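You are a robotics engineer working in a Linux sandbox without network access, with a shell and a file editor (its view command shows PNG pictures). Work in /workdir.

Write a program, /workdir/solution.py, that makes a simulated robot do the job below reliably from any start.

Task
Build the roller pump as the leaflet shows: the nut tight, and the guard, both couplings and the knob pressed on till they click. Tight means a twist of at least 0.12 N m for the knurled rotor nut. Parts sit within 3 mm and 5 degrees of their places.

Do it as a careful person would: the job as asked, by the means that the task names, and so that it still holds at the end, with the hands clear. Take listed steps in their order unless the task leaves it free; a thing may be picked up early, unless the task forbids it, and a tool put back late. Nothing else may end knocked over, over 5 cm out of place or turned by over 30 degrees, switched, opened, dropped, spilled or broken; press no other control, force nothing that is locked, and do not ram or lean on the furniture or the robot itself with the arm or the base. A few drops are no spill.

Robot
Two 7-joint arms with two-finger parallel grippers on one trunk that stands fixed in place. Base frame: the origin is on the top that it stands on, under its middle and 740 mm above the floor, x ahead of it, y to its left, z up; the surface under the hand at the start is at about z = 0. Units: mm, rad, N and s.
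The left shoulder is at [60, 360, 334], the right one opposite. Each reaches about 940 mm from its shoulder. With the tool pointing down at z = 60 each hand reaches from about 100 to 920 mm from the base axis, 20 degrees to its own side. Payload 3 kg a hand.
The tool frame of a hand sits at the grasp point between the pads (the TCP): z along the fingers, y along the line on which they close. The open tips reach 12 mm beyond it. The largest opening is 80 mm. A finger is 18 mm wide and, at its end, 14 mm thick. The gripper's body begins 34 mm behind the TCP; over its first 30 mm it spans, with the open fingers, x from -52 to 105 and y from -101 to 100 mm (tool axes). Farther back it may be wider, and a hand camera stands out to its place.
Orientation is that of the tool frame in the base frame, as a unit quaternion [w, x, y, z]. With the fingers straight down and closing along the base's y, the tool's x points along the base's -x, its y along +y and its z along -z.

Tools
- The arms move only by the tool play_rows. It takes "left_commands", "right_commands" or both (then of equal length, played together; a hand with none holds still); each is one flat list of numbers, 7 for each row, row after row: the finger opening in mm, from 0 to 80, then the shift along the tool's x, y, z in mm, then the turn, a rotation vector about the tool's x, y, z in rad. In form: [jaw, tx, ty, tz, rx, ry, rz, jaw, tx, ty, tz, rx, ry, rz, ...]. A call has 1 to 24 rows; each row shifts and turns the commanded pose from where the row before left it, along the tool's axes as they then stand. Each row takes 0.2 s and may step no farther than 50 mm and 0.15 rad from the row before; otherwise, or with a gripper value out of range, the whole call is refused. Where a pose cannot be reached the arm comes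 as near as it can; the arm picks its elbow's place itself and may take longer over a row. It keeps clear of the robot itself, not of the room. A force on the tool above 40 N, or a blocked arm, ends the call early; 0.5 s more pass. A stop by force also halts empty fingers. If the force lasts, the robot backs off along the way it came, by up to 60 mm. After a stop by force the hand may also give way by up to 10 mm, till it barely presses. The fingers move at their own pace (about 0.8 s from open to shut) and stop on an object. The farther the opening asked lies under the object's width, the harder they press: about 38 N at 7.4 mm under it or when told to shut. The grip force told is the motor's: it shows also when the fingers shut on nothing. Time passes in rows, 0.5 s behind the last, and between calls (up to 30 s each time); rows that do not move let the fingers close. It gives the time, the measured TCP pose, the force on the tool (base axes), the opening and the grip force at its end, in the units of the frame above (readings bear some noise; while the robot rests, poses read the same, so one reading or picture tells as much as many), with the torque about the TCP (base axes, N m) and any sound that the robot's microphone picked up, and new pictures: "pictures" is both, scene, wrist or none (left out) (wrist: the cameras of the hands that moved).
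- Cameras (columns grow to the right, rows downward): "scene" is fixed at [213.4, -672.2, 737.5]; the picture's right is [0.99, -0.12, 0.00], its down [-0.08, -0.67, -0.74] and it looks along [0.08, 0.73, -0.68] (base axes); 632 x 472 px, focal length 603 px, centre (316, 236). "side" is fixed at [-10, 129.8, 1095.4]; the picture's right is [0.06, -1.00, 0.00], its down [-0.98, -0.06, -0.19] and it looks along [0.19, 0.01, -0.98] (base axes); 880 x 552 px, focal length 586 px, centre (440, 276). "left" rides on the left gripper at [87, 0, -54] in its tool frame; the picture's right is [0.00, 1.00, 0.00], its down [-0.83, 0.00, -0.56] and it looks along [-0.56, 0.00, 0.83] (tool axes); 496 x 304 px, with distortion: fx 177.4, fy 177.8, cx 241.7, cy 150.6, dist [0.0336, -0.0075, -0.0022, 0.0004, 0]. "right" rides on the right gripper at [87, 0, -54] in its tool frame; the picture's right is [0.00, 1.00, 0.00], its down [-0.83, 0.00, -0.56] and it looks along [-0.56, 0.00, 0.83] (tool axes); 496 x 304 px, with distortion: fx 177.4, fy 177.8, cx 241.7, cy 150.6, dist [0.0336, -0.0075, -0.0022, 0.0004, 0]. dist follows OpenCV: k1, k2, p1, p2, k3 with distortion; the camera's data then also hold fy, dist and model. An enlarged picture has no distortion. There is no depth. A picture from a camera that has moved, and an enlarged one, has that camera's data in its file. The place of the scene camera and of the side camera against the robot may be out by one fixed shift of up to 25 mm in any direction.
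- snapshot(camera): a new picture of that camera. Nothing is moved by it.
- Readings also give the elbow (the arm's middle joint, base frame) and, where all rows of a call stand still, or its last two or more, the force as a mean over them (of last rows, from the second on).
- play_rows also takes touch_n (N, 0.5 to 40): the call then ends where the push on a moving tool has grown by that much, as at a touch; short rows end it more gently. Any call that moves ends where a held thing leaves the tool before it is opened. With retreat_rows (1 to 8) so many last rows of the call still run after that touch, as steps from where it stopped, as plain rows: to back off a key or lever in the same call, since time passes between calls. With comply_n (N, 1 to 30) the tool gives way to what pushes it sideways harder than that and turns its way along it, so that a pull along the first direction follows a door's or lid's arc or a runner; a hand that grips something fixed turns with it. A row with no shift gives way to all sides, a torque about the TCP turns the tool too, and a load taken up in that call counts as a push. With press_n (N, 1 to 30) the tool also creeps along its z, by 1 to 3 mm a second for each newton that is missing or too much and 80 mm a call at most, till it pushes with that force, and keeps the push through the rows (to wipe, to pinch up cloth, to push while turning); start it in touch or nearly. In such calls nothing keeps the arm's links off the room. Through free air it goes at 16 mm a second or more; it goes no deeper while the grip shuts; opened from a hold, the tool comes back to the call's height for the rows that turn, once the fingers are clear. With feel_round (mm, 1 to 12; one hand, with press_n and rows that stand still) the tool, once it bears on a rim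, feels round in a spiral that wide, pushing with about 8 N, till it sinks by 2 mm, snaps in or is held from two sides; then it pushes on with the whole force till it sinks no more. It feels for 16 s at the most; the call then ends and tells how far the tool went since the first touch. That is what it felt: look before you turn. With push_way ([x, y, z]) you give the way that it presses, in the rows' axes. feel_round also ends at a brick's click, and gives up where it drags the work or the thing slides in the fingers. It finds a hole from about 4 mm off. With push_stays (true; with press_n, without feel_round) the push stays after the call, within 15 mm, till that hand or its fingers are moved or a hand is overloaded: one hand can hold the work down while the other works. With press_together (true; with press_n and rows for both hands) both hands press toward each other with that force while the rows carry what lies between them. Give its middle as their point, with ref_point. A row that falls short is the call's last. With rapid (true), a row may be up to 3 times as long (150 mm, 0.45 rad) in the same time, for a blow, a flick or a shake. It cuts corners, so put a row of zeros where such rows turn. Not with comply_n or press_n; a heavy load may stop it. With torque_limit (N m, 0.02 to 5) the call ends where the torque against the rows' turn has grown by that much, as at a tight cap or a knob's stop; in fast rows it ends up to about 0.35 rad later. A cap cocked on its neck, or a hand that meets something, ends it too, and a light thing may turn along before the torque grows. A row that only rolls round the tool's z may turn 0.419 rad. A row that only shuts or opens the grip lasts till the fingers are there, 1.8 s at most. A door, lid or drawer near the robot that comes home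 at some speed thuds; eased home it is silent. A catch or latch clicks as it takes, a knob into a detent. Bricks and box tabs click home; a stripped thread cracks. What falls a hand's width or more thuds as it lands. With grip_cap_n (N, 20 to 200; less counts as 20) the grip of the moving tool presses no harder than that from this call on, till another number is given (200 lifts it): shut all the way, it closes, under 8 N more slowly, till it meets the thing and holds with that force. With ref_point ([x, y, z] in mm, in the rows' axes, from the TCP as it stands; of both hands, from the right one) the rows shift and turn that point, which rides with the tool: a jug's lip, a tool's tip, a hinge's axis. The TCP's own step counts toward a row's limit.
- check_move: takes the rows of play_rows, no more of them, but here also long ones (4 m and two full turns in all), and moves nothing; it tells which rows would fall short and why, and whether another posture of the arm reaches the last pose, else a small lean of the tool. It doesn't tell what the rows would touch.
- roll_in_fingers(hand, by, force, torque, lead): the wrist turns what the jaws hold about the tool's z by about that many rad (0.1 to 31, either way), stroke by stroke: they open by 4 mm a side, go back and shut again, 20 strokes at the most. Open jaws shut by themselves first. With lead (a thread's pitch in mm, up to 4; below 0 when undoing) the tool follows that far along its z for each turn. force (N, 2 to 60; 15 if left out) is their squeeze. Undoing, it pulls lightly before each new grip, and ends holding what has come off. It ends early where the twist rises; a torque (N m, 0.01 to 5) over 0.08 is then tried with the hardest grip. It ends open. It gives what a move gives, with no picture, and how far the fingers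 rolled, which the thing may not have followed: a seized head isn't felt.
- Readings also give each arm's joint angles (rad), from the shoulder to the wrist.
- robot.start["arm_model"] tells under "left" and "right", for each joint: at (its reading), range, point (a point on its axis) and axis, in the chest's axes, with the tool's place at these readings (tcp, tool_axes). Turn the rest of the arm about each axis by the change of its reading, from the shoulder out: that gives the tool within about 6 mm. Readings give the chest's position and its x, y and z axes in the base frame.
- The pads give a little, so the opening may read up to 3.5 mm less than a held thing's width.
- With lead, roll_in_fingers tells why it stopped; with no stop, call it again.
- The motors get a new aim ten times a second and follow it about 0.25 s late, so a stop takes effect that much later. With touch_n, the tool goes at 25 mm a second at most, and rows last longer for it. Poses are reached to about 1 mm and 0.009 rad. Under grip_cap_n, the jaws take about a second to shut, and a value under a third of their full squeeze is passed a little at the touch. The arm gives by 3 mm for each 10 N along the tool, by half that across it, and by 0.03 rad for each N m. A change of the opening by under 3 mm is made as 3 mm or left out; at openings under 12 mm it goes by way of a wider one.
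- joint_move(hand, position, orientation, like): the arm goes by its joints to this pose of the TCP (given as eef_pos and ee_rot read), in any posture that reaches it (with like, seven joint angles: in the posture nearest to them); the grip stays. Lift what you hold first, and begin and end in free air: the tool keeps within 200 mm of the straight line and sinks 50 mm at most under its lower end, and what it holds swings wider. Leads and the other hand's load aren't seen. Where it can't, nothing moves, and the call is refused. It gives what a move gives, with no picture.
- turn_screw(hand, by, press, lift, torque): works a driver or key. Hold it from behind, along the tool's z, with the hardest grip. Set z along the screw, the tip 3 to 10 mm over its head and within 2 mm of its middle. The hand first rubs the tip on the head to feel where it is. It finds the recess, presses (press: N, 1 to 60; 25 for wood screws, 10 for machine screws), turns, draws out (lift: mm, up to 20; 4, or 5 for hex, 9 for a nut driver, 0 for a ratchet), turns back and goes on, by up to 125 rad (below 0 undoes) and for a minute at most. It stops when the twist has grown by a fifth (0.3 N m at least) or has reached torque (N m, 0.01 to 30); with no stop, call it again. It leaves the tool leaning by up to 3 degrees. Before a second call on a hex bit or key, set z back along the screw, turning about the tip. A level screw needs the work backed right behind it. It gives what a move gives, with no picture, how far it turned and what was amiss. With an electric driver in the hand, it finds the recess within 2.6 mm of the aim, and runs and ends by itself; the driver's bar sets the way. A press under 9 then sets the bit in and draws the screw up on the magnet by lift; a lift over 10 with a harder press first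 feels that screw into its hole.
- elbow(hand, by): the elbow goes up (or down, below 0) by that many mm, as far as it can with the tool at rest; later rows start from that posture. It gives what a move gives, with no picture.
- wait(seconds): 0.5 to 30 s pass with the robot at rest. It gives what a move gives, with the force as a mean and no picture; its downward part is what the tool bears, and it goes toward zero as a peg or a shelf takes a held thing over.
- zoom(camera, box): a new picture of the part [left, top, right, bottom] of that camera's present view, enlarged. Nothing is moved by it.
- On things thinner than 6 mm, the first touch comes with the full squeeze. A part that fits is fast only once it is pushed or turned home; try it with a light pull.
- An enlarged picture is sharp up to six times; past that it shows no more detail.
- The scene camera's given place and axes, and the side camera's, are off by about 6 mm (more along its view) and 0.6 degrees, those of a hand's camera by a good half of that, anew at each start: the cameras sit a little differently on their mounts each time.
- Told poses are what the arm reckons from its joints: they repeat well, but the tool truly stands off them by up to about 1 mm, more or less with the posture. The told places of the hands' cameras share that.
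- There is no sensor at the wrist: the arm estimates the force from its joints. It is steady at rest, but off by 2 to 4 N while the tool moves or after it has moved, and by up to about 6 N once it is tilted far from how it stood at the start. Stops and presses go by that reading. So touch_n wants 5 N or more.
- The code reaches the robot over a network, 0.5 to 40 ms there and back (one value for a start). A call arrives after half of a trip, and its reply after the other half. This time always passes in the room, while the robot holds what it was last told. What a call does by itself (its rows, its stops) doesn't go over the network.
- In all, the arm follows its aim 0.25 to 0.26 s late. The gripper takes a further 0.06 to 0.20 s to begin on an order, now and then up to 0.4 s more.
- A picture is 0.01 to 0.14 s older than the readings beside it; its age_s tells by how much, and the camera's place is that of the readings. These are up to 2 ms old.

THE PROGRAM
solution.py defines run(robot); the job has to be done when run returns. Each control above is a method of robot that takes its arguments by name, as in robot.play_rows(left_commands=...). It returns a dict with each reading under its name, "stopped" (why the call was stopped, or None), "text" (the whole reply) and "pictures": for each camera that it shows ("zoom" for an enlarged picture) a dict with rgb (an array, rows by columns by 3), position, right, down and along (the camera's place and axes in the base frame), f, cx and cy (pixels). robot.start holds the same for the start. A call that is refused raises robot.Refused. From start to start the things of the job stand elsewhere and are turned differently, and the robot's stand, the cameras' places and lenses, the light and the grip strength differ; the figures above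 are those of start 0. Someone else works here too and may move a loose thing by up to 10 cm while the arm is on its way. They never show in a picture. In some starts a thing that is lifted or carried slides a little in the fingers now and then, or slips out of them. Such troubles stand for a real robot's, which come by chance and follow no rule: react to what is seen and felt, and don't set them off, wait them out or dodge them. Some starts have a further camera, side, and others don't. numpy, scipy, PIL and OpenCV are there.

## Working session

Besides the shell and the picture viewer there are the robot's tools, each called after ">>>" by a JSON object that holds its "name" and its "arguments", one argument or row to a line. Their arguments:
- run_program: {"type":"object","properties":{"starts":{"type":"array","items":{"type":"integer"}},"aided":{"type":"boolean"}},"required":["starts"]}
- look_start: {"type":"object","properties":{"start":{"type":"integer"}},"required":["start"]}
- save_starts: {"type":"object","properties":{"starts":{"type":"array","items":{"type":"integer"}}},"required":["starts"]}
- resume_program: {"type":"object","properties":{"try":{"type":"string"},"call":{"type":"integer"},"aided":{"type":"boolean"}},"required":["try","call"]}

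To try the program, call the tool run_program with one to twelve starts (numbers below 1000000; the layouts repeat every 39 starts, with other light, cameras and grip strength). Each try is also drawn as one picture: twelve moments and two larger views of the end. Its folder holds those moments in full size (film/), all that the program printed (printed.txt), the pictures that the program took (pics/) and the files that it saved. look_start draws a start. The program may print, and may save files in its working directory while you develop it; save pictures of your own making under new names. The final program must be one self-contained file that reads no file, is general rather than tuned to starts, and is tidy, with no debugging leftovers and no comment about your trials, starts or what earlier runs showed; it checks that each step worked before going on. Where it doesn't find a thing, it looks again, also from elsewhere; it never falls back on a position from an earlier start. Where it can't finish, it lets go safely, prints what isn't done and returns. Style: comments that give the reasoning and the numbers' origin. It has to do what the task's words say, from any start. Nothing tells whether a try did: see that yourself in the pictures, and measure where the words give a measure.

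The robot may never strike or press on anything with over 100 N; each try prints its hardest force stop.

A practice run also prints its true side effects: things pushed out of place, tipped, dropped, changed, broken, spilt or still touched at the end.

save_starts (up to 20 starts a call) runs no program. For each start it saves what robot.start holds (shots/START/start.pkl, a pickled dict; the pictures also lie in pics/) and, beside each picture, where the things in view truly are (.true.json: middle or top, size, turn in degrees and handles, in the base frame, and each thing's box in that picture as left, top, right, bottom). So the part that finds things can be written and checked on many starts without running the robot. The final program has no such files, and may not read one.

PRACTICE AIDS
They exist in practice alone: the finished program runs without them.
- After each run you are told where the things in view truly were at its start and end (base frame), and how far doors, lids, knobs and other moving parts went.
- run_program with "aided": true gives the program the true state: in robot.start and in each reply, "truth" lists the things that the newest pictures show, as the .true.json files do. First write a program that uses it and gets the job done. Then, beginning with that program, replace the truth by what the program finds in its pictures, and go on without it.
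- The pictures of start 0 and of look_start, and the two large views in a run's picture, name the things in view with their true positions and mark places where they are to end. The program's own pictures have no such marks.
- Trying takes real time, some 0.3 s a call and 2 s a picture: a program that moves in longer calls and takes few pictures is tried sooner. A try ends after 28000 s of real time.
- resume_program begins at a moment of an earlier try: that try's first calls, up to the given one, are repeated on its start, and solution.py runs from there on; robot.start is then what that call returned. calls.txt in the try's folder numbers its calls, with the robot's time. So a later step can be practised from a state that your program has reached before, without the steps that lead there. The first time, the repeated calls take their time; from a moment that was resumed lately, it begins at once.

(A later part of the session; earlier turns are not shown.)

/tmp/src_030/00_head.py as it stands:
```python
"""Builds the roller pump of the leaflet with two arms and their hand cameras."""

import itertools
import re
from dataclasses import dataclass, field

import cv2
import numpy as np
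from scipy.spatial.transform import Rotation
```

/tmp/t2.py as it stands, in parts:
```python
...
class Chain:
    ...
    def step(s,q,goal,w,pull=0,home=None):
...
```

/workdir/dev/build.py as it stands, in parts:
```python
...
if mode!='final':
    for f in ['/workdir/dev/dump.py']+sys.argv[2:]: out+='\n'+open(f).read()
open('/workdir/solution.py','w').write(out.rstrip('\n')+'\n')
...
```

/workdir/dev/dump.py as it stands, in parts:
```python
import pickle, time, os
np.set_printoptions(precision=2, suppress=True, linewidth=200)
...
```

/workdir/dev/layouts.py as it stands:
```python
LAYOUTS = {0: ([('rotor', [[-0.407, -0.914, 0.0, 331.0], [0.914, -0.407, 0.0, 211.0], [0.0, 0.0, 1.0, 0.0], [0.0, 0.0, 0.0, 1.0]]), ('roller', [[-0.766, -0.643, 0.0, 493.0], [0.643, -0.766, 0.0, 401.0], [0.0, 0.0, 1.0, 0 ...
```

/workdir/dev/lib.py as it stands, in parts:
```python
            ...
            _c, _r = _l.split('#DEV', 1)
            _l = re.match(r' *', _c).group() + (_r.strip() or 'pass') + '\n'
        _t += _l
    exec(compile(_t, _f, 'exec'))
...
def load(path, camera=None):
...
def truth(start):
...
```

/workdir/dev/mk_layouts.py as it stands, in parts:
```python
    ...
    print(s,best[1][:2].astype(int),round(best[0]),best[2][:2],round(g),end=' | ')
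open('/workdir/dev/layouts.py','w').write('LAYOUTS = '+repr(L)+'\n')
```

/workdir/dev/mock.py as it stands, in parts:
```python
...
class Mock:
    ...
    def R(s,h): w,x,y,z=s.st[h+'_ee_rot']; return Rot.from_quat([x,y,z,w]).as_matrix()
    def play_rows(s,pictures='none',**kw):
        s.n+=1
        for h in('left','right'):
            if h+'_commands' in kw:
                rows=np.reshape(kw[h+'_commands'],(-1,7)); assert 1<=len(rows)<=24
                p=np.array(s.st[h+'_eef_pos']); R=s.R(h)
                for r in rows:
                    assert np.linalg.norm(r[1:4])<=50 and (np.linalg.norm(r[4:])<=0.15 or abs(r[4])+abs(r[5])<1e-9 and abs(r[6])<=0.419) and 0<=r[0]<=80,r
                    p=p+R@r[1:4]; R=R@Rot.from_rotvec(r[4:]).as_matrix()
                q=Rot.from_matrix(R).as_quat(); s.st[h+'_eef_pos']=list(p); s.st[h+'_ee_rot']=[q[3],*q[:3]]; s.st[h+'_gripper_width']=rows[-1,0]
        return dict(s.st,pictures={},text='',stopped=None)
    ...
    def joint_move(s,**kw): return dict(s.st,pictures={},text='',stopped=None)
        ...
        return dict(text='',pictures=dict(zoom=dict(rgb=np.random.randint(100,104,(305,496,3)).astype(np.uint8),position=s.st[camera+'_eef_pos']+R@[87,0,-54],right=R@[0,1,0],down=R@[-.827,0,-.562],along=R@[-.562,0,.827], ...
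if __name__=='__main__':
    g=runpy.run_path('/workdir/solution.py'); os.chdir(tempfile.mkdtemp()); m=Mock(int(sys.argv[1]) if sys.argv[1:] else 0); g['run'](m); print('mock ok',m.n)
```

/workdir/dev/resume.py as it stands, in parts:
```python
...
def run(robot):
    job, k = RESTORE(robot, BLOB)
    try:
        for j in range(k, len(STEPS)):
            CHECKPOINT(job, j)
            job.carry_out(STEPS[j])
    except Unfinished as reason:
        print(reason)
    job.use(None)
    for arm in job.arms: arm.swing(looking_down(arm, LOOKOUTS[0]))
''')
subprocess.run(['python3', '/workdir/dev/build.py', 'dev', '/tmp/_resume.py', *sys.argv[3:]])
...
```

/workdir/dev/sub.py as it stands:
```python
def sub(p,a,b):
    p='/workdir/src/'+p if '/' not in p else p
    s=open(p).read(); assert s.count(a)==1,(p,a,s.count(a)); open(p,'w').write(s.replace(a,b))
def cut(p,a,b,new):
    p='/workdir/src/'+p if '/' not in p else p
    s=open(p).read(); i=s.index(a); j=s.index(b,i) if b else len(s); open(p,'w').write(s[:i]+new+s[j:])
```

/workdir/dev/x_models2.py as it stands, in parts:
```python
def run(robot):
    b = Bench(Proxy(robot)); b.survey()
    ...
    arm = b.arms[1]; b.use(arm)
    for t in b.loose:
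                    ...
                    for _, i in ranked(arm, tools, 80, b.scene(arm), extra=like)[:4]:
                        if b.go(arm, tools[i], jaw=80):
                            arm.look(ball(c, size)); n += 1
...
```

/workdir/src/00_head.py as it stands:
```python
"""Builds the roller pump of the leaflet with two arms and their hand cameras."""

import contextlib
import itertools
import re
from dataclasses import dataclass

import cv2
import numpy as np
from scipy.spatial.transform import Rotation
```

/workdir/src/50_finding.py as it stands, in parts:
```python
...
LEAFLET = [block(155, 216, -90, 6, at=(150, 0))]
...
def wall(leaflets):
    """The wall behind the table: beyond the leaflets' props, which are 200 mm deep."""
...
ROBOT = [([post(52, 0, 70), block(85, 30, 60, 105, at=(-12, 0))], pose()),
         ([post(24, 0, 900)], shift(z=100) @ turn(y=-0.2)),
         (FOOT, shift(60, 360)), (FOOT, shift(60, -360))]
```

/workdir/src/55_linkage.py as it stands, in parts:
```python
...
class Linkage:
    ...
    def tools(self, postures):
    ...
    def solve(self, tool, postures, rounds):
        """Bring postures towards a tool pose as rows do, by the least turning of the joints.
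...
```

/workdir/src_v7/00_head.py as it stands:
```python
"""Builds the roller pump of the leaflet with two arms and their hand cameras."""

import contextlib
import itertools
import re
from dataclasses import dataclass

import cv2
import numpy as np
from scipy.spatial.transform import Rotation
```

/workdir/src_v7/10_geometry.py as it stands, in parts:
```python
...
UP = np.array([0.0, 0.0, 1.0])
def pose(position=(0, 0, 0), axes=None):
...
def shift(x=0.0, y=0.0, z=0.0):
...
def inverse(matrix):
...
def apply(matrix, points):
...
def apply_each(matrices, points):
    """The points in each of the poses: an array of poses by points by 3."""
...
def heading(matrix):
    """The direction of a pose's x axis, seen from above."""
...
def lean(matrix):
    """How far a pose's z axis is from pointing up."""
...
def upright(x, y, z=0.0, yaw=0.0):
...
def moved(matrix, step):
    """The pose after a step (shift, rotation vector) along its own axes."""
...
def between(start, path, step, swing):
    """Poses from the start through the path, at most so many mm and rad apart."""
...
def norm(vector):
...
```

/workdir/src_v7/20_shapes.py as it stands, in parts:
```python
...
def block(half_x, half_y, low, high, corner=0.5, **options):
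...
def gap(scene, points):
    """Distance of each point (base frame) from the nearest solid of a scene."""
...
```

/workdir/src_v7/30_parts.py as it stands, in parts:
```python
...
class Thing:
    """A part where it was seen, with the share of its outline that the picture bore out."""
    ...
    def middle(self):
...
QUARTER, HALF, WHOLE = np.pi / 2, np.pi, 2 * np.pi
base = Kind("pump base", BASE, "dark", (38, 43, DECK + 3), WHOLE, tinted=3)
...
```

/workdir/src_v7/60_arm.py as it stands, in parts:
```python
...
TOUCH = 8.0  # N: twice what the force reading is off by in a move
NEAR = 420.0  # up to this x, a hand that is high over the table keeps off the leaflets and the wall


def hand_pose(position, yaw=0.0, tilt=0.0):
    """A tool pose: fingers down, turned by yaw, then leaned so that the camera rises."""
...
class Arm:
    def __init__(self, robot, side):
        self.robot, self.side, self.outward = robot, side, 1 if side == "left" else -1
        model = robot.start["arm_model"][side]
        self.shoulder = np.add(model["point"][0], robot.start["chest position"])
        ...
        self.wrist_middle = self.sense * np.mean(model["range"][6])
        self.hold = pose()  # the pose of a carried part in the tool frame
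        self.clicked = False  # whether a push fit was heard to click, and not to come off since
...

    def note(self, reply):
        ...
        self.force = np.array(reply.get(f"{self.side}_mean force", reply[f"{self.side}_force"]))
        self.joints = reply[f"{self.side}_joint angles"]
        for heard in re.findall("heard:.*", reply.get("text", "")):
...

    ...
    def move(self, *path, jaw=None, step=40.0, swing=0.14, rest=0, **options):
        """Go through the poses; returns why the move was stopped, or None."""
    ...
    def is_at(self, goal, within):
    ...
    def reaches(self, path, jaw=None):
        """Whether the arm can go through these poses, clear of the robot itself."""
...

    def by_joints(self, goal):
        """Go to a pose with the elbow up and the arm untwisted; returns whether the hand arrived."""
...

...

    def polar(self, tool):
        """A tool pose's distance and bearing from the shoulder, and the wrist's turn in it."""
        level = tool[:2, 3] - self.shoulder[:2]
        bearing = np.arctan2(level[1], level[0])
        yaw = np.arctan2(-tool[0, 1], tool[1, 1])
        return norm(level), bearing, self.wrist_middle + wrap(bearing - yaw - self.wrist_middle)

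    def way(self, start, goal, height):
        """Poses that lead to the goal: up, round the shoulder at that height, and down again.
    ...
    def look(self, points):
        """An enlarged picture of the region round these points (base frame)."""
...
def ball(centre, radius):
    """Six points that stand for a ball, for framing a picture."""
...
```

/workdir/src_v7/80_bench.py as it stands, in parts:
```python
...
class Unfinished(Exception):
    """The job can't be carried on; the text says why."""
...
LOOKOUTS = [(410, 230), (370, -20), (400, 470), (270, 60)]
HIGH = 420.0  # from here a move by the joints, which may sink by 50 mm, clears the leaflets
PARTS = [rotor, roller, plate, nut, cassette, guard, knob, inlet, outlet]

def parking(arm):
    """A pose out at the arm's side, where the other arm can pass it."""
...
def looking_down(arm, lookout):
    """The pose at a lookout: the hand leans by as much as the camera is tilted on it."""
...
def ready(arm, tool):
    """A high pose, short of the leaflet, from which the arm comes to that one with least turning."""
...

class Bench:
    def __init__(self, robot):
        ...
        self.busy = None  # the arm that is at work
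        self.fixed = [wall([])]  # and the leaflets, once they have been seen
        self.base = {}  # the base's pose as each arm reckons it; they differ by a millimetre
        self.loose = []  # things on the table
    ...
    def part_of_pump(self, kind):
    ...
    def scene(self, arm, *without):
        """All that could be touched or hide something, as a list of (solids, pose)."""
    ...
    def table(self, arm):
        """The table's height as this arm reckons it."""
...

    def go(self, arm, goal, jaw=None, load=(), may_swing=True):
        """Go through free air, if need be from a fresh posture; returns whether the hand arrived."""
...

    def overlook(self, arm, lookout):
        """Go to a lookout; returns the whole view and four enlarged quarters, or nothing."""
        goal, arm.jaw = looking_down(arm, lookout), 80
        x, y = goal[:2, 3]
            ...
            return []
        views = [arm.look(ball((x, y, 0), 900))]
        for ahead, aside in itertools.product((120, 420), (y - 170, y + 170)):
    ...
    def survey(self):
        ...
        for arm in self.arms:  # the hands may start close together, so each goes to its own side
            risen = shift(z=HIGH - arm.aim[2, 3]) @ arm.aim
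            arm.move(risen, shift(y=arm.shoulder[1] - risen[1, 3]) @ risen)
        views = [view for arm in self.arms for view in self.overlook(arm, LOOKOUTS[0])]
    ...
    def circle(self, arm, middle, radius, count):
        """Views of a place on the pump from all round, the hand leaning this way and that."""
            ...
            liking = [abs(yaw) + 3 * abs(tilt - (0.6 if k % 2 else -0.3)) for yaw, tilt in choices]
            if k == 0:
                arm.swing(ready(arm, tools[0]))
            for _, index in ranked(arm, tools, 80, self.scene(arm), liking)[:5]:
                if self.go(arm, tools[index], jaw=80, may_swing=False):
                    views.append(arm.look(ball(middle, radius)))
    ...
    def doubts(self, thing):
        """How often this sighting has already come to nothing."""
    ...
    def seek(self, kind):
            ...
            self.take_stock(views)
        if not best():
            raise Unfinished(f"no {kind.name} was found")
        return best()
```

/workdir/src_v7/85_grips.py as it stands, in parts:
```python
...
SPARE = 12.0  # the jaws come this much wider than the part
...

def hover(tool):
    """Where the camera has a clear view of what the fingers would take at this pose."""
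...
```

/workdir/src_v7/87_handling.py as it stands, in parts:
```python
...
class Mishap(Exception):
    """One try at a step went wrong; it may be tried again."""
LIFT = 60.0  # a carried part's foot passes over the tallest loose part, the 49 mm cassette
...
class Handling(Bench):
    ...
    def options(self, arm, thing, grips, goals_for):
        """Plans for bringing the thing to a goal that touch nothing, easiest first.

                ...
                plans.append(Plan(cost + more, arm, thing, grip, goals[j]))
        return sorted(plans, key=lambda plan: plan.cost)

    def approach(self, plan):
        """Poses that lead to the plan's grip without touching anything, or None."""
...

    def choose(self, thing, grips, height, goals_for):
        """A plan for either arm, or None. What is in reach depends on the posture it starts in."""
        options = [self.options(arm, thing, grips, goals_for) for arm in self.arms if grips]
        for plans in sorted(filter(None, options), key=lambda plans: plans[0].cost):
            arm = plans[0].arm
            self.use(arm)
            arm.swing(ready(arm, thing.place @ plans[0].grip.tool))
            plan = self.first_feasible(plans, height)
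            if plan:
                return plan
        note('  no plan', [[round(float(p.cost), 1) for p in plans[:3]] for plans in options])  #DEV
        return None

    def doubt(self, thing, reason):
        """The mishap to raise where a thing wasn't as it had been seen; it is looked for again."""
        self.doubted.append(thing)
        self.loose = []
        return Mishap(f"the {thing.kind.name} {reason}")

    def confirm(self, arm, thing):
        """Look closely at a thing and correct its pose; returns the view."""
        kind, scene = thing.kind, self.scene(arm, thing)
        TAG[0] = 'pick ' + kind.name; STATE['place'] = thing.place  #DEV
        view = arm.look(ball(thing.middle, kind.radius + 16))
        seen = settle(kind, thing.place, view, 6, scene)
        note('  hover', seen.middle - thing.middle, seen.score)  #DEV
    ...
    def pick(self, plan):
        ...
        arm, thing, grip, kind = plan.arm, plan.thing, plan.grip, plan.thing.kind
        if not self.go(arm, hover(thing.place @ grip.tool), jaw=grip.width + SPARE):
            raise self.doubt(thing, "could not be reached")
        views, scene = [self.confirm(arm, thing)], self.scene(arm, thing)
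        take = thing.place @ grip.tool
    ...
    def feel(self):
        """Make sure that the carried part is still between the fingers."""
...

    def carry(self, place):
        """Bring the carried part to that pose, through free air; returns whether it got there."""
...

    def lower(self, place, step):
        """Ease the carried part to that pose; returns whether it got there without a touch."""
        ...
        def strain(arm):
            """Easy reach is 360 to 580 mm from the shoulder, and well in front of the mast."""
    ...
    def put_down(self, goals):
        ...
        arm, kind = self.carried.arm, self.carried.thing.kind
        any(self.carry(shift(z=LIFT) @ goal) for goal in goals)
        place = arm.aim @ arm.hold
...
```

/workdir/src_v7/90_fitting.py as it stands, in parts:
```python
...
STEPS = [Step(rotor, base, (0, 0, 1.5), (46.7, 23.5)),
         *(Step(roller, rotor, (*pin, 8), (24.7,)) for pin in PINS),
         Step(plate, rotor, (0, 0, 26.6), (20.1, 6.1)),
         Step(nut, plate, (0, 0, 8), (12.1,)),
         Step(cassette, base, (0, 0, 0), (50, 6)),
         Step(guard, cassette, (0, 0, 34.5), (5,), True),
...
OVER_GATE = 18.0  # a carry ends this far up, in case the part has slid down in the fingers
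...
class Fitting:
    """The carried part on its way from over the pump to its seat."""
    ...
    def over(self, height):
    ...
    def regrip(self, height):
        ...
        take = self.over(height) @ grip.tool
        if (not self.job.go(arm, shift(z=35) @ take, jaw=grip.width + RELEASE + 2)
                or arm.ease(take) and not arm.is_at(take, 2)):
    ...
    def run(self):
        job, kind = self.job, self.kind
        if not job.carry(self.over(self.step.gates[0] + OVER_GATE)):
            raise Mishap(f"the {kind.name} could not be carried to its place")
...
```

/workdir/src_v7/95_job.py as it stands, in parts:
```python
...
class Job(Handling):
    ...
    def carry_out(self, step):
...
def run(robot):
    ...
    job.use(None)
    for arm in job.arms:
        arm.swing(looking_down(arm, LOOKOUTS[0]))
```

```bash
cd /workdir && cat > /tmp/t1.py <<'E'
exec(open('/workdir/dev/lib.py').read())
S=pickle.load(open('/workdir/shots/0/start.pkl','rb'))
for side in ('left','right'):
    L=Linkage(S,side); print(side,L.sense,L.limits)
    for q in ([L.sense*1.2*(1 if side=='left' else -1),-0.3,0,2.2,0,1.25,0],[0,-0.3,0,2.2,0,1.25,0],[0,0,0,2.2,0,1.0,0],[0,-0.5,0,2.4,0,1.25,0]):
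        T=L.tools(np.array(q,float)); print(q,T[:3,3],T[:3,2],T[:3,0])
L=Linkage(S,'right')
rng=np.random.default_rng(0)
T=hand_pose((400,-100,30),0.5)
seeds=np.array([0.6,0,0,2.2,0,1,0.1])+rng.normal(size=(48,7))*[0.6,0.3,0.8,0.2,0.8,0.4,0.5]
for r in (5,10,15,25):
    t=time.time(); q,m=L.solve(T,np.clip(seeds,*L.limits),r); print(r,time.time()-t,(m<1).sum())
E
python3 /tmp/t1.py; cat runs/0{35,40}*/log.txt | grep -o "play_rows.*\|joint_move.*" | sed 's/\[[^]]*\]//; s/[0-9.-]\+/N/g' | cut -c1-200 | sort | uniq -c | sort -rn | head -30
```

```text
left -1.0 [[-2.86 -1.73 -2.86  0.1  -2.86 -0.58 -3.65]
 [ 2.86  1.73  2.86  3.04  2.86  3.12  2.08]]
[np.float64(-1.2), -0.3, 0, 2.2, 0, 1.25, 0] [227.1  790.58 406.5 ] [-0.   -0.01 -1.  ] [-0.36 -0.93  0.01]
[0, -0.3, 0, 2.2, 0, 1.25, 0] [521.63 360.38 406.5 ] [-0.01  0.   -1.  ] [-1.   -0.    0.01]
[0, 0, 0, 2.2, 0, 1.0, 0] [577.16 360.39 278.97] [-0.06  0.   -1.  ] [-1.   -0.    0.06]
[0, -0.5, 0, 2.4, 0, 1.25, 0] [457.1  360.36 397.11] [-0.01  0.   -1.  ] [-1.   -0.    0.01]
right 1.0 [[-2.86 -1.73 -2.86  0.1  -2.86 -0.58 -3.65]
 [ 2.86  1.73  2.86  3.04  2.86  3.12  2.08]]
[np.float64(-1.2), -0.3, 0, 2.2, 0, 1.25, 0] [ 227.62 -790.16  406.62] [-0.    0.01 -1.  ] [-0.36  0.93  0.01]
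[0, -0.3, 0, 2.2, 0, 1.25, 0] [ 522.03 -359.73  406.62] [-0.01 -0.   -1.  ] [-1.   -0.    0.01]
[0, 0, 0, 2.2, 0, 1.0, 0] [ 577.58 -359.71  279.09] [-0.06 -0.   -1.  ] [-1.   -0.    0.06]
[0, -0.5, 0, 2.4, 0, 1.25, 0] [ 457.5  -359.75  397.21] [-0.01  0.   -1.  ] [-1.   -0.    0.01]
5 0.002634286880493164 16
10 0.0036094188690185547 41
15 0.005079507827758789 47
25 0.008327245712280273 47
     68 joint_move  hardest press of base, trunk or arm so far: N N
     57 play_rows  hardest press of base, trunk or arm so far: N N
     43 play_rows  stop N (right hand): touch
     35 play_rows  stop N (left hand): touch
     32 play_rows  heard: snap
      6 play_rows  left hand out of reach, approached as far as the arm can: row N (row N: the arm would meet the other arm; short by N mm and N rad)
      5 play_rows  the left tool went since the first touch: [N, N, N] | stop N (left hand): it sank and bears again, or is held from two sides
      5 play_rows  stop N (right hand): the arm was blocked (arm near the robot's body)
      4 play_rows  right hand out of reach, approached as far as the arm can: row N (row N: the arm would meet the other arm; short by N mm and N rad)
      3 play_rows  right hand out of reach, approached as far as the arm can: row N (row N: the arm is stretched; short by N mm and N rad)
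      3 play_rows  left hand out of reach, approached as far as the arm can: row N (row N: the arm would meet the robot's body; short by N mm and N rad)
      2 play_rows  the right tool went since the first touch: [N, N, N] | stop N (right hand): it sank and bears again, or is held from two sides
      2 play_rows  stop N (right hand): the held thing left the tool
      2 play_rows  stop N (left hand): the held thing left the tool
      2 play_rows  right hand out of reach, approached as far as the arm can: row N (row N: the arm would meet the robot's body; short by N mm and N rad)
      2 play_rows  right hand out of reach, approached as far as the arm can: row N (row N: joint N, N at its end (N is at the shoulder); short by N mm and N rad)
      2 play_rows  right hand out of reach, approached as far as the arm can: row N (row N: joint N at its end (N is at the shoulder); short by N mm and N rad)
      2 play_rows  left hand out of reach, approached as far as the arm can: row N (row N: the arm is stretched; short by N mm and N rad)
      1 play_rows  the right forearm leant on something, up to N N | hardest press of base, trunk or arm so far: N N | stop N (right hand): the arm was blocked (forearm on something outside)
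      1 play_rows  the right forearm leant on something, up to N N | hardest press of base, trunk or arm so far: N N
      1 play_rows  the left wrist leant on something, up to N N | hardest press of base, trunk or arm so far: N N
      1 play_rows  the left tool went since the first touch: [N, N, N]
      1 play_rows  stop N (right hand): the force on the tool passed its limit at N N (the readings are from after the stop)
      1 play_rows  stop N (left hand): the force on the tool passed its limit at N N (the readings are from after the stop) (hand on the other arm)
      1 play_rows  stop N (left hand): the arm was blocked (arm near the robot's body)
      1 play_rows  heard: thud | stop N (right hand): the held thing left the tool
      1 play_rows  heard: thud | stop N (left hand): the held thing left the tool
      1 play_rows  heard: snap | hardest press of base, trunk or arm so far: N N
      1 joint_move  the left wrist leant on something, up to N N | hardest press of base, trunk or arm so far: N N | stopped (left hand): the arm was blocked
```

View /workdir/start0/pics/000_side.png

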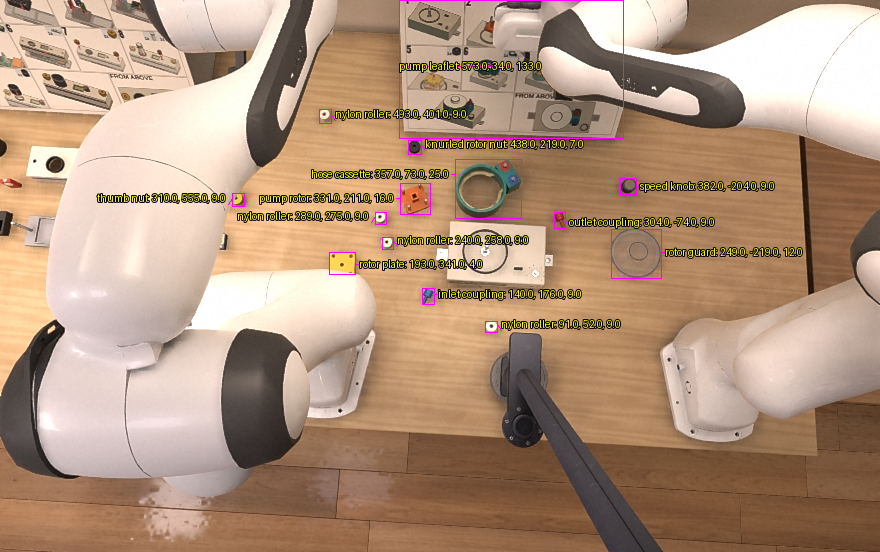

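```bash
cd /workdir && cat > src/70_planning.py <<'E'
# ---------------------------------------------------------------------------------------------
# Choosing poses, postures and ways. The robot keeps clear of itself but not of the room, so the
# room is checked here, with the hand and the arm as clusters of balls.
# ---------------------------------------------------------------------------------------------

# Balls as x, y, z (tool frame, jaws shut) and radius. All but the fingers have 2 mm to spare.
FINGER = np.array([(x, y, z, 4) for x in (-5, 0, 5) for y in (4, 10) for z in (8, 2, -4)]
                  + [(0, 14, -16, 12), (0, 17, -29, 12)])
HAND = np.array([*((x, y, z, 22) for x in (-11, 11) for y in np.linspace(-82, 82, 9)
                   for z in (-57, -83)),
                 (92, 0, -62, 22), (62, 0, -80, 20),  # the camera and its bracket
                 (-40, -12, -69, 18), (-40, 12, -69, 18),  # the plug
                 (0, 0, -130, 48), (0, 0, -170, 55), (0, 0, -215, 62), (0, 0, -255, 62)])
RADII = np.concatenate([LINKS[:, 4], HAND[:, 3]])
CLUTTER = ([block(2000, 2000, 0, 45)], pose())  # loose things may be anywhere on the table
SCATTER = np.random.default_rng(0).normal(size=(48, 7)) * np.linspace(0, 1, 48)[:, None] ** 0.5
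TOO_MUCH = 20.0  # the strain of a posture that can't be taken


def clearance(tools, opening, scene, load=()):
    """For each tool pose, the least gap from the hand and its load (points) to the scene.

    The opening of the jaws is one for all, or one for each pose.
    """
    tools = np.asarray(tools)
    bulk = apply_each(tools, HAND[:, :3])
    # Only fingers and load are meant to come down to the table.
    gaps = [np.minimum(gap(scene, bulk), bulk[..., 2]) - HAND[:, 3],
            gap(scene, apply_each(tools, np.reshape(load, (-1, 3))))]
    apart = np.reshape(opening, (-1, 1, 1)) / 2 * tools[:, None, :3, 1]
    for side in (-1, 1):
        centres = apply_each(tools, FINGER[:, :3] * [1, side, 1]) + side * apart
        gaps.append(gap(scene, centres) - FINGER[:, 3])
    return np.hstack(gaps).min(1)


def awkwardness(arm, tools):
    """A quick guess at how hard each pose is for the arm, to try the likely ones first."""
    # The arm brings the point 207 mm behind the TCP from 200 to 800 mm from the shoulder.
    stretch = norm(apply_each(tools, np.array([[0, 0, -207]]))[:, 0] - arm.shoulder)
    cost = np.maximum(330 - stretch, 0) / 40 + np.maximum(stretch - 720, 0) / 20
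    cost[(stretch < 200) | (stretch > 810)] = np.inf
    twist = np.array([arm.polar(tool)[2] - arm.wrist_middle for tool in tools])
    gaps = gap(ROBOT, apply_each(tools, HAND[:, :3])) - HAND[:, 3]
    return (cost + 0.04 * twist ** 2 + 3 * np.maximum(np.abs(twist) - 2.4, 0)
            + np.maximum(20 - gaps.min(1), 0) / 6)


def ranked(arm, tools, opening, scene, extra=0.0):
    """(cost, index) of the tool poses that touch nothing and may be in reach, easiest first."""
    tools = np.asarray(tools)
    costs = awkwardness(arm, tools) + extra
    likely = np.flatnonzero(costs < 25)
    if len(likely) == 0:
        return []
    gaps = clearance(tools[likely], np.broadcast_to(opening, len(costs))[likely], scene)
    costs = costs[likely] + 6 / np.maximum(gaps, 1)
    return sorted((cost, index) for cost, index, room in zip(costs, likely, gaps) if room > 1)


def bulk(arm, postures):
    """For each posture, the centres of the balls of the arm and its hand."""
    return np.hstack([arm.linkage.balls(postures),
                      apply_each(arm.linkage.tools(postures), HAND[:, :3])])


class Space:
    """An arm among what it has to keep clear of: a scene, the robot's frame and the other arm."""

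    def __init__(self, arm, scene, other_arm, opening=80.0, load=()):
        self.arm, self.linkage, self.scene = arm, arm.linkage, scene
        self.other_arm, self.opening, self.load = other_arm, opening, load

    def clearance(self, tools):
        return clearance(tools, self.opening, [*self.scene, CLUTTER], self.load)

    def gaps(self, postures):
        """For each posture, the least gap from the links to the scene, and that to the robot."""
        balls = bulk(self.arm, postures)
        links = balls[:, ELBOW:len(LINKS)]
        room = np.minimum(gap(self.scene, links), links[..., 2] - 30) - LINKS[ELBOW:, 4]
        body = (cdist(balls.reshape(-1, 3), self.other_arm) - RADII).min(1).reshape(-1, len(RADII))
        body[:, ELBOW:] = np.minimum(body[:, ELBOW:], gap(ROBOT, balls[:, ELBOW:]))
        own = norm(balls[:, WRIST:, None] - balls[:, None, :ELBOW]) - RADII[:ELBOW]
        body[:, WRIST:] = np.minimum(body[:, WRIST:], own.min(2))
        return room.min(1), (body - RADII).min(1)

    def follow(self, postures, poses):
        """How rows would take the arm through the poses from each of these postures.

        Returns postures and strains, each as an array of poses by starts. The strain grows as
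        things get tight, and with the roll of upper arm and forearm, which puts things out of reach.
        """
        track, misses = [], []
        for tool in poses:
            postures, miss = self.linkage.solve(tool, postures, 3)
            track.append(postures)
            misses.append(miss)
        postures = np.vstack(track)
        room, body = self.gaps(postures)
        spare = np.abs(postures[:, None] - self.linkage.limits).min((1, 2))
        # Each reaches 1 at the last that will do. The balls are 20 mm fatter than the robot's own.
        tight = np.max([(45 - room) / 37, (25 - body) / 45, (0.25 - spare) / 0.23,
                        np.hstack(misses) / 3], 0)
        strains = 8 * tight ** 2 + TOO_MUCH * (tight > 1) + 0.3 * norm(postures[:, [2, 4]]) ** 2
        return np.array(track), strains.reshape(len(poses), -1)

    def easiest(self, path):
        """The posture at the first pose from which the others are easiest, and their strain."""
        _, bearing, twist = self.arm.polar(path[0])
        sense = self.linkage.sense
        seeds = [sense * bearing, 0, 0, 2.2, 0, 1.0, sense * twist] + SCATTER * SEED_SPREAD
        postures, _ = self.linkage.solve(path[0], np.clip(seeds, *self.linkage.limits), 20)
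        track, strains = self.follow(postures, between(path[0], path[1:], 25, 0.14))
        best = strains.max(0).argmin()
        return track[0, best], strains[:, best].max()

    def route(self, goal, onward, most):
        """The lowest clear path for rows to the goal, or None. Low, a slipped part won't fall far.

        It must leave the arm in a posture with at most that strain, there and at the onward poses.
        """
        arm = self.arm
        wanted = min(14, self.clearance([arm.aim, goal]).min() - 1)
        for height in (0, 130, 170, 220, 300, 400):
            path = arm.way(arm.aim, goal, height)
            poses = between(arm.aim, path, 15, 0.14)
            if self.clearance(poses).min() > wanted:
                _, strains = self.follow(arm.joints[None], poses + between(goal, onward, 25, 0.14))
                if (strains.max() < max(TOO_MUCH, strains[0, 0] + 1)
                        and strains[len(poses):].max() < most
                        and arm.reaches([*path, *onward], self.opening)):
                    return path
        return None

    def headroom(self, posture):
        """How far rows can easily raise the hand towards z = 220, and the posture up there."""
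        tool = self.linkage.tools(posture)
        rises = np.linspace(0, max(220 - tool[2, 3], 0), 8)
        track, strains = self.follow(posture[None], [shift(z=rise) @ tool for rise in rises])
        last = np.cumprod(strains[:, 0] < strains[0, 0] + 3).sum() - 1
        return rises[last], track[last, 0]

    def margins(self, postures):
        room, body = self.gaps(postures)
        return np.min([room, body + 15, self.clearance(self.linkage.tools(postures))], 0)

    def hops(self, start, end):
        """Postures that lead clear of everything from one posture to another, or None.

        They lie on two straight lines of the joints, and so close that joint_move goes straight too.
        """
        wanted = min(25, self.margins(np.array([start, end])).min() - 2)
        count = int(np.abs(end - start).max() / 0.12) + 8
        for spread in (0, 0.35, 0.7, 1.4):
            vias = np.clip((start + end) / 2 + spread * SCATTER[:48 if spread else 1],
                           *self.linkage.limits + [[0.1], [-0.1]])
            lines = np.vstack([np.linspace(start, vias, count), np.linspace(vias, end, count)])
            margins = self.margins(lines.reshape(-1, 7)).reshape(len(lines), -1)
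            if margins.min(0).max() > wanted:
                costs = (norm(vias - start) + norm(end - vias)) * (2 - np.minimum(margins, 80) / 80).mean(0)
                via = vias[np.where(margins.min(0) > wanted, costs, np.inf).argmin()]
                corners = (start, via, end) if spread else (start, end)
                return [hop for a, b in itertools.pairwise(corners)
                        for hop in np.linspace(a, b, int(np.abs(b - a).max() / 0.7) + 2)[1:]]
        return None
E
python3 - <<'E'
exec(open('/workdir/dev/sub.py').read())
sub('00_head.py','from scipy.spatial.transform','from scipy.spatial.distance import cdist\nfrom scipy.spatial.transform')
sub('70_planning.py',"TOO_MUCH = 20.0","SEED_SPREAD = np.array([0.7, 0.4, 0.9, 0.2, 0.9, 0.4, 0.6])\nTOO_MUCH = 20.0")
sub('70_planning.py',"""    bulk = apply_each(tools, HAND[:, :3])
    # Only fingers and load are meant to come down to the table.
    gaps = [np.minimum(gap(scene, bulk), bulk[..., 2]) - HAND[:, 3],""","""    body = apply_each(tools, HAND[:, :3])
    # Only fingers and load are meant to come down to the table.
    gaps = [np.minimum(gap(scene, body), body[..., 2]) - HAND[:, 3],""")
sub('60_arm.py',"NEAR = 420.0  # up to this x, a hand that is high over the table keeps off the leaflets and the wall\n","")
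cut('60_arm.py','        model = robot.start["arm_model"][side]','        self.hold = pose()','''        self.linkage = Linkage(robot.start, side)
        self.shoulder = self.linkage.points[0]
        self.wrist_middle = self.linkage.sense * self.linkage.limits[:, 6].mean()
''')
sub('60_arm.py','self.joints = reply[f"{self.side}_joint angles"]','self.joints = np.array(reply[f"{self.side}_joint angles"])')
cut('60_arm.py','    def by_joints(','    def polar(','''    def hop(self, posture):
        """Go by the joints to a posture near the present one; returns whether the arm arrived."""
        goal = self.linkage.tools(posture)
        x, y, z, w = Rotation.from_matrix(goal[:3, :3]).as_quat().tolist()
        try:
            self.note(self.robot.joint_move(hand=self.side, position=goal[:3, 3].tolist(),
                                            orientation=[w, x, y, z], like=posture.tolist()))
        except self.robot.Refused as refusal:  #DEV except self.robot.Refused:
            note('   hop refused', self.side, goal[:3, 3], posture, str(refusal)[:200])  #DEV
            return False
        note('   hop off', self.joints - posture) if np.abs(self.joints - posture).max() > 0.08 else 0  #DEV
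        self.aim = goal if self.is_at(goal, 2.5) else self.tool
        return not self.reply["stopped"] and np.abs(self.joints - posture).max() < 0.3

''')
sub('60_arm.py','''        """A tool pose's distance and bearing from the shoulder, and the wrist's turn in it."""
''','''        """A tool pose's distance and bearing from the shoulder, and the wrist's turn in it.

        The last two are what the first and the last joint read, or in the left arm their opposites.
        """
''')
E
grep -n "#DEV" dev/build.py
```

```text
6:        if '#DEV' in line:
7:            code,repl=line.split('#DEV',1); ind=re.match(r' *',code).group()
```

```bash
cd /workdir && python3 - <<'E'
exec(open('/workdir/dev/sub.py').read())
sub('60_arm.py',"""        except self.robot.Refused as refusal:  #DEV except self.robot.Refused:
            note('   hop refused', self.side, goal[:3, 3], posture, str(refusal)[:200])  #DEV""","""        except self.robot.Refused:
            note('   hop refused', self.side, goal[:3, 3], posture, str(sys.exc_info()[1])[:200])  #DEV""")
sub('/workdir/dev/dump.py','import pickle, time, os','import pickle, time, os, sys')
sub('00_head.py','import itertools','import functools\nimport itertools')
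cut('80_bench.py','HIGH = 420.0','PARTS = ','HIGH = 420.0  # the hand\'s height at the lookouts, well over the leaflets\n')
cut('80_bench.py','def parking(','class Bench','''def parking(arm, work=None):
    """A posture out at the arm's side, where the other arm can pass it.

    The shoulder is widest across the arm, so the arm points away from work that is close to it.
    """
    bearing = 1.2
    if work is not None and norm(work[:2] - arm.shoulder[:2]) < 300:
        bearing = np.clip(arm.outward * arm.polar(shift(*work))[1] + HALF, 1.2, 2.6)
    return np.array([arm.linkage.sense * arm.outward * bearing, -0.3, 0, 2.2, 0, 1.25, 0])


''')
sub('80_bench.py','''        self.fixed = [wall([])]  # and the leaflets, once they have been seen
''','''        self.fixed = [wall([]), ([block(200, 2000, 0, 280)], shift(620))]  # till leaflets are seen
''')
cut('80_bench.py','    def go(self','    def overlook(','''    def space(self, arm, opening=80.0, load=(), work=None):
        """The arm's surroundings as they are, or as they will be for work at that point."""
        other, = (each for each in self.arms if each is not arm)
        posture = other.joints if work is None else parking(other, work)
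        return Space(arm, self.scene(arm), bulk(other, posture[None])[0], opening, load)

    def go(self, arm, goal, *onward, jaw=None, load=()):
        """Go through free air to the goal; returns whether the onward poses can follow from there.

        Rows let the upper arm and the forearm roll round by and by. Where that would cramp the
        arm, it goes by its joints instead; with a load it is slower to do so, as that goes higher.
        """
        self.errand = arm, goal
        arm.jaw = arm.jaw if jaw is None else jaw
        space = self.space(arm, max(arm.jaw, arm.width), load)
        posture, strain = space.easiest([goal, *onward])
        path = space.route(goal, onward, min(strain + (6 if len(load) else 2), TOO_MUCH))
        note('   go', arm.side, goal[:3, 3], strain, 'rows' if path else ('swing', posture))  #DEV
        # A load goes at 100 mm a second, so that it isn't thrown far if it slips.
        stopped = path and arm.move(*path, step=20 if len(load) else 40, rest=1)
        if stopped and "robot's body" not in stopped:
            return False
        by_rows = path and arm.is_at(goal, 15)
        if not (by_rows or strain < TOO_MUCH and space.swing(posture)):
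            return False
        if not arm.is_at(goal, 2.5):  # after a stop, the aim is known only to a degree or so
            arm.move(goal, rest=1)
        return arm.is_at(goal, 4) and (by_rows or arm.reaches([goal, *onward], space.opening))

    def use(self, arm, work=None):
        """Park the other arm, out of this one's way."""
        self.busy = arm
        for other in self.arms:
            if other is not arm and np.abs(other.joints - parking(other, work)).max() > 0.2:
                self.space(other).swing(parking(other, work))

''')
cut('80_bench.py','        goal, arm.jaw = looking_down','        views = [arm.look(ball((x','''        x, y = lookout[0], arm.outward * lookout[1]
        # The hand leans by as much as the camera is tilted on it.
        if not self.go(arm, hand_pose((x, y, HIGH), tilt=0.65), jaw=80):
            return []
''')
sub('80_bench.py','''            risen = shift(z=HIGH - arm.aim[2, 3]) @ arm.aim
            arm.move(risen, shift(y=arm.shoulder[1] - risen[1, 3]) @ risen)''','''            arm.move(shift(z=HIGH - arm.aim[2, 3]) @ arm.aim,
                     pose((LOOKOUTS[0][0], arm.shoulder[1], HIGH), arm.aim[:3, :3]))''')
sub('80_bench.py','''            if k == 0:
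                arm.swing(ready(arm, tools[0]))
''','')
sub('80_bench.py',', jaw=80, may_swing=False)',', jaw=80)')
sub('80_bench.py','''        if not best():
            raise Unfinished(f"no {kind.name} was found")''','''        if not best() or self.doubts(best()) > 3:
            raise Unfinished(f"no {kind.name} was found that could be taken")''')
s=open('src/70_planning.py').read()
s+='''
    def swing(self, posture):
        """Rise, go by the joints, and come down in that posture; returns whether all went well."""
        arm = self.arm
        (rise, start), (drop, end) = self.headroom(arm.joints), self.headroom(posture)
        hops = self.hops(start, end)
        note('   swing', arm.side, rise, drop, hops and len(hops))  #DEV
        return bool(hops and not arm.move(shift(z=rise) @ arm.aim, step=20)
                    and all(arm.hop(hop) for hop in hops)
                    and not arm.move(shift(z=-drop) @ arm.aim, step=20, rest=1))


'''
open('src/70_planning.py','w').write(s)
cut('85_grips.py','def hover(',None,'''def descent(take):
    """The poses that lead down to a grip. From the first, the camera has a clear view of it."""
    return [shift(z=35) @ take @ shift(z=-45), shift(z=35) @ take, take]
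''')
cut('87_handling.py','    def approach(','    def doubt(','''    def choose(self, thing, grips, height, goals_for):
        """The easiest plan for either arm, or None. It comes down on its goal from that height."""
        @functools.cache
        def taking(arm, grip):
            first, *down = descent(thing.place @ grip.tool)
            if clearance(between(first, down, 12, 1), grip.width + SPARE, self.scene(arm)).min() < 1:
                return TOO_MUCH
            return spaces[arm].easiest([first, *down, shift(z=LIFT) @ down[-1]])[1]

        spaces = {arm: self.space(arm, work=thing.middle) for arm in self.arms}
        plans = [plan for arm in self.arms if grips
                 for plan in self.options(arm, thing, grips, goals_for)]
        best, least = None, np.inf
        for plan in sorted(plans, key=lambda plan: plan.cost):
            if plan.cost + 1 > least:
                break
            strain, put = taking(plan.arm, plan.grip), plan.goal @ plan.grip.tool
            if strain < min(TOO_MUCH, least - plan.cost):
                more = spaces[plan.arm].easiest([shift(z=height) @ put, put])[1]
                if more < min(TOO_MUCH, least - plan.cost - strain):
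                    best, least = plan, plan.cost + strain + more
        note('  plan', *((best.arm.side, best.cost, least, thing.middle, best.goal[:3, 3], best.grip.width, best.grip.cost, np.pi - lean(best.goal @ best.grip.tool)) if best else ('none', len(plans))))  #DEV
        return best

''')
sub('87_handling.py','''        """Plans for bringing the thing to a goal that touch nothing, easiest first.''','''        """Plans for bringing the thing to a goal that touch nothing, with a guess at their cost.''')
sub('87_handling.py','        return sorted(plans, key=lambda plan: plan.cost)\n','        return plans\n')
sub('87_handling.py','''        if not self.go(arm, hover(thing.place @ grip.tool), jaw=grip.width + SPARE):
            raise self.doubt(thing, "could not be reached")
''','''        self.use(arm, thing.middle)
        down = descent(thing.place @ grip.tool)
        if not self.go(arm, *down, shift(z=LIFT) @ down[-1], jaw=grip.width + SPARE):
            raise Mishap(f"the {kind.name} could not be reached")
''')
cut('87_handling.py','    def carry(self','    def lower(','''    def carry(self, place, height):
        """Bring the carried part to that height over a pose; returns whether it got there."""
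        arm, kind = self.carried.arm, self.carried.thing.kind
        put = place @ inverse(arm.hold)
        arrived = self.go(arm, shift(z=height) @ put, put, load=apply(arm.hold, kind.hull))
        self.feel()
        return arrived

''')
sub('87_handling.py','any(self.carry(shift(z=LIFT) @ goal) for goal in goals)','any(self.carry(goal, LIFT) for goal in goals)')
sub('90_fitting.py','job.carry(self.over(self.step.gates[0] + OVER_GATE))','job.carry(self.over(0), self.step.gates[0] + OVER_GATE)')
sub('90_fitting.py','self.job.go(arm, shift(z=35) @ take, jaw','self.job.go(arm, shift(z=35) @ take, take, jaw')
sub('95_job.py','''    for arm in job.arms:
        arm.swing(looking_down(arm, LOOKOUTS[0]))
''','') if open('src/95_job.py').read().endswith('\n') else None
sub('/workdir/dev/resume.py',"    for arm in job.arms: arm.swing(looking_down(arm, LOOKOUTS[0]))\n","")
E
tail -5 src/95_job.py; python3 dev/build.py dev
```

```text
            job.carry_out(step)
    except Unfinished as reason:
        left = ", ".join(step.kind.name for step in STEPS[len(job.built) - 1:])
        print(f"Stopped, since {reason}. Not fitted: {left}.")
    job.use(None)
```

```bash
cd /workdir && cat > dev/kin.py <<'E'
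"""kin.py LAYOUTS...: the whole job on a kinematic mock, with perception replaced by the truth."""
exec(open('/workdir/dev/lib.py').read().replace("_l = re.match(r' *', _c).group() + (_r.strip() or 'pass') + '\\n'", "_l = re.match(r' *', _c).group() + (_r.strip() or (_c.strip() if re.match(r\" *note\\('  +(plan|go|swing|MISHAP)\", _c) else 'pass')) + '\\n'"))
exec(open('/workdir/dev/layouts.py').read())
from mock import Mock
LOG = []
def note(*a): LOG.append(a)
class Kin(Mock):
    def __init__(s, n):
        Mock.__init__(s, n); s.L = {h: Linkage(s.start, h) for h in ('left', 'right')}; s.hops = 0
        s.aim = {h: pose(s.st[h + '_eef_pos'], s.R(h)) for h in s.L}; s.held = 0
    def put(s, h, q):
        T = s.L[h].tools(q); r = Rotation.from_matrix(T[:3, :3]).as_quat()
        s.st[h + '_eef_pos'] = list(T[:3, 3]); s.st[h + '_ee_rot'] = [r[3], *r[:3]]; s.st[h + '_joint angles'] = list(q)
    def play_rows(s, pictures='none', **kw):
        s.n += 1
        for h in s.L:
            if h + '_commands' in kw:
                rows = np.reshape(kw[h + '_commands'], (-1, 7)); assert 1 <= len(rows) <= 24; q = np.array([s.st[h + '_joint angles']])
                for r in rows:
                    assert norm(r[1:4]) <= 50 and norm(r[4:]) <= 0.15 and 0 <= r[0] <= 80, r
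                    s.aim[h] = moved(s.aim[h], r[1:]); q, miss = s.L[h].solve(s.aim[h], q, 5)
                s.put(h, q[0]); s.st[h + '_gripper_width'] = rows[-1, 0] or s.held
                if miss[0] > 2: s.aim[h] = s.L[h].tools(q[0]); LOG.append(('SHORT', miss[0]))
        return dict(s.st, pictures={}, text='', stopped=None)
    def joint_move(s, hand, position, orientation, like):
        s.hops += 1; s.put(hand, np.array(like)); s.aim[hand] = s.L[hand].tools(np.array(like)); return dict(s.st, pictures={}, text='', stopped=None)
fit = lambda solids, place, *a, **k: place
Arm.look = lambda *a: None
Handling.confirm = lambda *a: None
def fitting_run(self):
    job = self.job
    if not job.carry(self.over(0), self.step.gates[0] + OVER_GATE): raise Mishap('no carry')
    job.lower(self.over(0), 20); job.let_go(); job.world.remove(self.plan.thing)
    job.built.append(Thing(self.kind, self.host.place @ self.seat))
Fitting.run = fitting_run
_pick, _put = Handling.pick, Handling.put_down
def pick(self, plan): self.robot.held = plan.grip.width - 1; _pick(self, plan)
def put_down(self, goals):
    thing, arm = self.carried.thing, self.carried.arm; lg = self.let_go
    def let_go():
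        p = arm.tool @ arm.hold; LOG.append(('FETCH', thing.middle.copy(), p[:3, 3].copy(), arm.side, self.carried.grip, np.arcsin((thing.place @ self.carried.grip.tool)[2, 0])))
        thing.place = upright(*p[:2, 3], 0, heading(p)) if lean(p) < 0.7 else p; lg()
    self.let_go = let_go; _put(self, goals); del self.let_go
def seek(self, kind):
    self.loose = list(self.world); t = [t for t in self.world if t.kind is kind]
    if not t or self.doubts(t[0]): raise Unfinished('no plan')
    return t[0]
Handling.pick, Handling.put_down, Bench.seek = pick, put_down, seek
def make(s, basexy=None):
    kinds = {k.name: k for k in PARTS}; job = Job(Kin(s)); things, leaflets, (x, y) = LAYOUTS[s]
    if basexy: x, y = basexy
    for arm in job.arms:
        arm.move(shift(z=HIGH - arm.aim[2, 3]) @ arm.aim, pose((LOOKOUTS[0][0], arm.shoulder[1], HIGH), arm.aim[:3, :3]))
    for arm in job.arms: assert job.go(arm, hand_pose((410, arm.outward * 230, HIGH), tilt=0.65), jaw=80)
    P = job.floor.reshape(-1, 3); job.bare = np.minimum(gap(ROBOT, P + 4 * UP), 300).reshape(job.floor.shape[:2])
    job.world = [Thing(kinds[n], np.array(p)) for n, p in things]; job.fixed = [wall(np.array(leaflets))] + [(LEAFLET, np.array(p)) for p in leaflets]
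    job.base = {a: upright(x, y, 46, -np.pi / 2) for a in job.arms}
    return job
def whole(s, basexy=None):
    import io; t0 = time.time(); LOG.clear(); job = make(s, basexy); out = []
    for arm in job.arms:
        job.use(arm); n = len(job.circle(arm, apply(job.base[arm], (15, 0, 0)), 85, 6))
        if n < 6: out.append(f'circle {arm.side} {n}')
    swings = lambda log: sum(a[0].strip() == 'swing' for a in log); first = swings(LOG)
    for step in STEPS:
        k = len(LOG); name = step.kind.name[:3]
        try:
            with contextlib.redirect_stdout(io.StringIO()): job.carry_out(step)
        except Unfinished as e:
            t = [t for t in job.world if t.kind is step.kind]
            if t: out.append(f'FAIL {name} {t[0].middle[:2].round()}'); job.world.remove(t[0])
            job.built.append(Thing(step.kind, job.part_of_pump(step.host).place @ shift(*step.seat)))
        for a in LOG[k:]:
            if a[0] == 'FETCH': out.append(f'{name}({a[1][0]:.0f},{a[1][1]:.0f})>({a[2][0]:.0f},{a[2][1]:.0f}) {a[3][0]} t{a[5]:.2f}{"R" * a[4].rough}')
            if a[0].strip() in ('MISHAP', 'SHORT'): out.append(f'{a[0].strip()} {a[1]}'[:50])
            if a[0].strip() == 'swing' and not a[-1]: out.append('NOSWING ' + name)
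            if a[0].strip() == 'go' and a[3] > 6: out.append(f'{name} s{a[3]:.0f}')
    return f'{s} base {LAYOUTS[s][2]} {time.time() - t0:.0f}s swings {first}+{swings(LOG) - first} hops {job.robot.hops}: ' + '; '.join(out)
if __name__ == '__main__':
    from multiprocessing import Pool
    which = [int(a) for a in sys.argv[1:]] or range(39)
    with Pool(min(len(which), os.cpu_count())) as pool:
        for line in pool.imap(whole, which): print(line, flush=True)
E
nproc; export OMP_NUM_THREADS=1 OPENBLAS_NUM_THREADS=1; timeout 550 python3 dev/kin.py 0 2 4 8
```

```text
2
0 base [240.0, 46.0] 15s swings 3+11 hops 48: rol s6; out(304,-74)>(395,-172) r t-0.25R
2 base [276.0, -94.0] 29s swings 2+13 hops 43: kno(327,-468)>(390,90) r t0.30; inl(202,-272)>(401,97) l t0.00R
4 base [268.0, 86.0] 25s swings 2+15 hops 56: out(123,-18)>(226,-191) l t-0.25R; inl(455,-26)>(278,-190) l t0.00R
8 base [180.0, -54.0] 101s swings 2+39 hops 74: nut(11,256)>(350,140) r t-0.45; NOSWING nut; nut s49; MISHAP the nut could not be reached; NOSWING nut; nut s49; MISHAP the nut could not be reached; NOSWING nut; nut s49; MISHAP the nut could not be reached; NOSWING nut; nut s49; MISHAP the nut could not be reached; NOSWING nut; nut s49; MISHAP the nut could not be reached; NOSWING nut; nut s49; MISHAP the nut could not be reached; SHORT 26.014378052381545; NOSWING nut; nut s49; MISHAP the nut could not be reached; SHORT 52.06150022284048; NOSWING nut; nut s49; MISHAP the nut could not be reached; SHORT 84.94963749753173; NOSWING nut; nut s49; MISHAP the nut could not be reached; SHORT 101.9834251525955; NOSWING nut; nut s49; MISHAP the nut could not be reached; SHORT 85.00432124333624; NOSWING nut; nut s50; MISHAP the nut could not be reached; SHORT 88.79454086797875; NOSWING nut; nut s49; MISHAP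 the nut could not be reached; SHORT 71.33153165579697; NOSWING nut; nut s49; MISHAP the nut could not be reached; SHORT 69.46414477515518; NOSWING nut; nut s49; MISHAP the nut could not be reached; SHORT 57.38492647956088; NOSWING nut; nut s49; MISHAP the nut could not be reached; SHORT 53.911213383478724; NOSWING nut; nut s49; MISHAP the nut could not be reached; SHORT 52.09446807567371; NOSWING nut; nut s49; MISHAP the nut could not be reached; SHORT 51.85517877749841; NOSWING nut; nut s49; MISHAP the nut could not be reached; SHORT 61.53239039061702; NOSWING nut; nut s49; MISHAP the nut could not be reached; SHORT 65.93651068011113; NOSWING nut; nut s49; MISHAP the nut could not be reached; SHORT 52.109178399283344; NOSWING nut; nut s49; MISHAP the nut could not be reached; SHORT 59.52332853509931; nut(350,140)>(310,160) r t0.00; gua(202,-531)>(350,180) r t0.55; NOSWING inl; MISHAP no carry; inl(321,-387)>(346,79) l t-0.25
```

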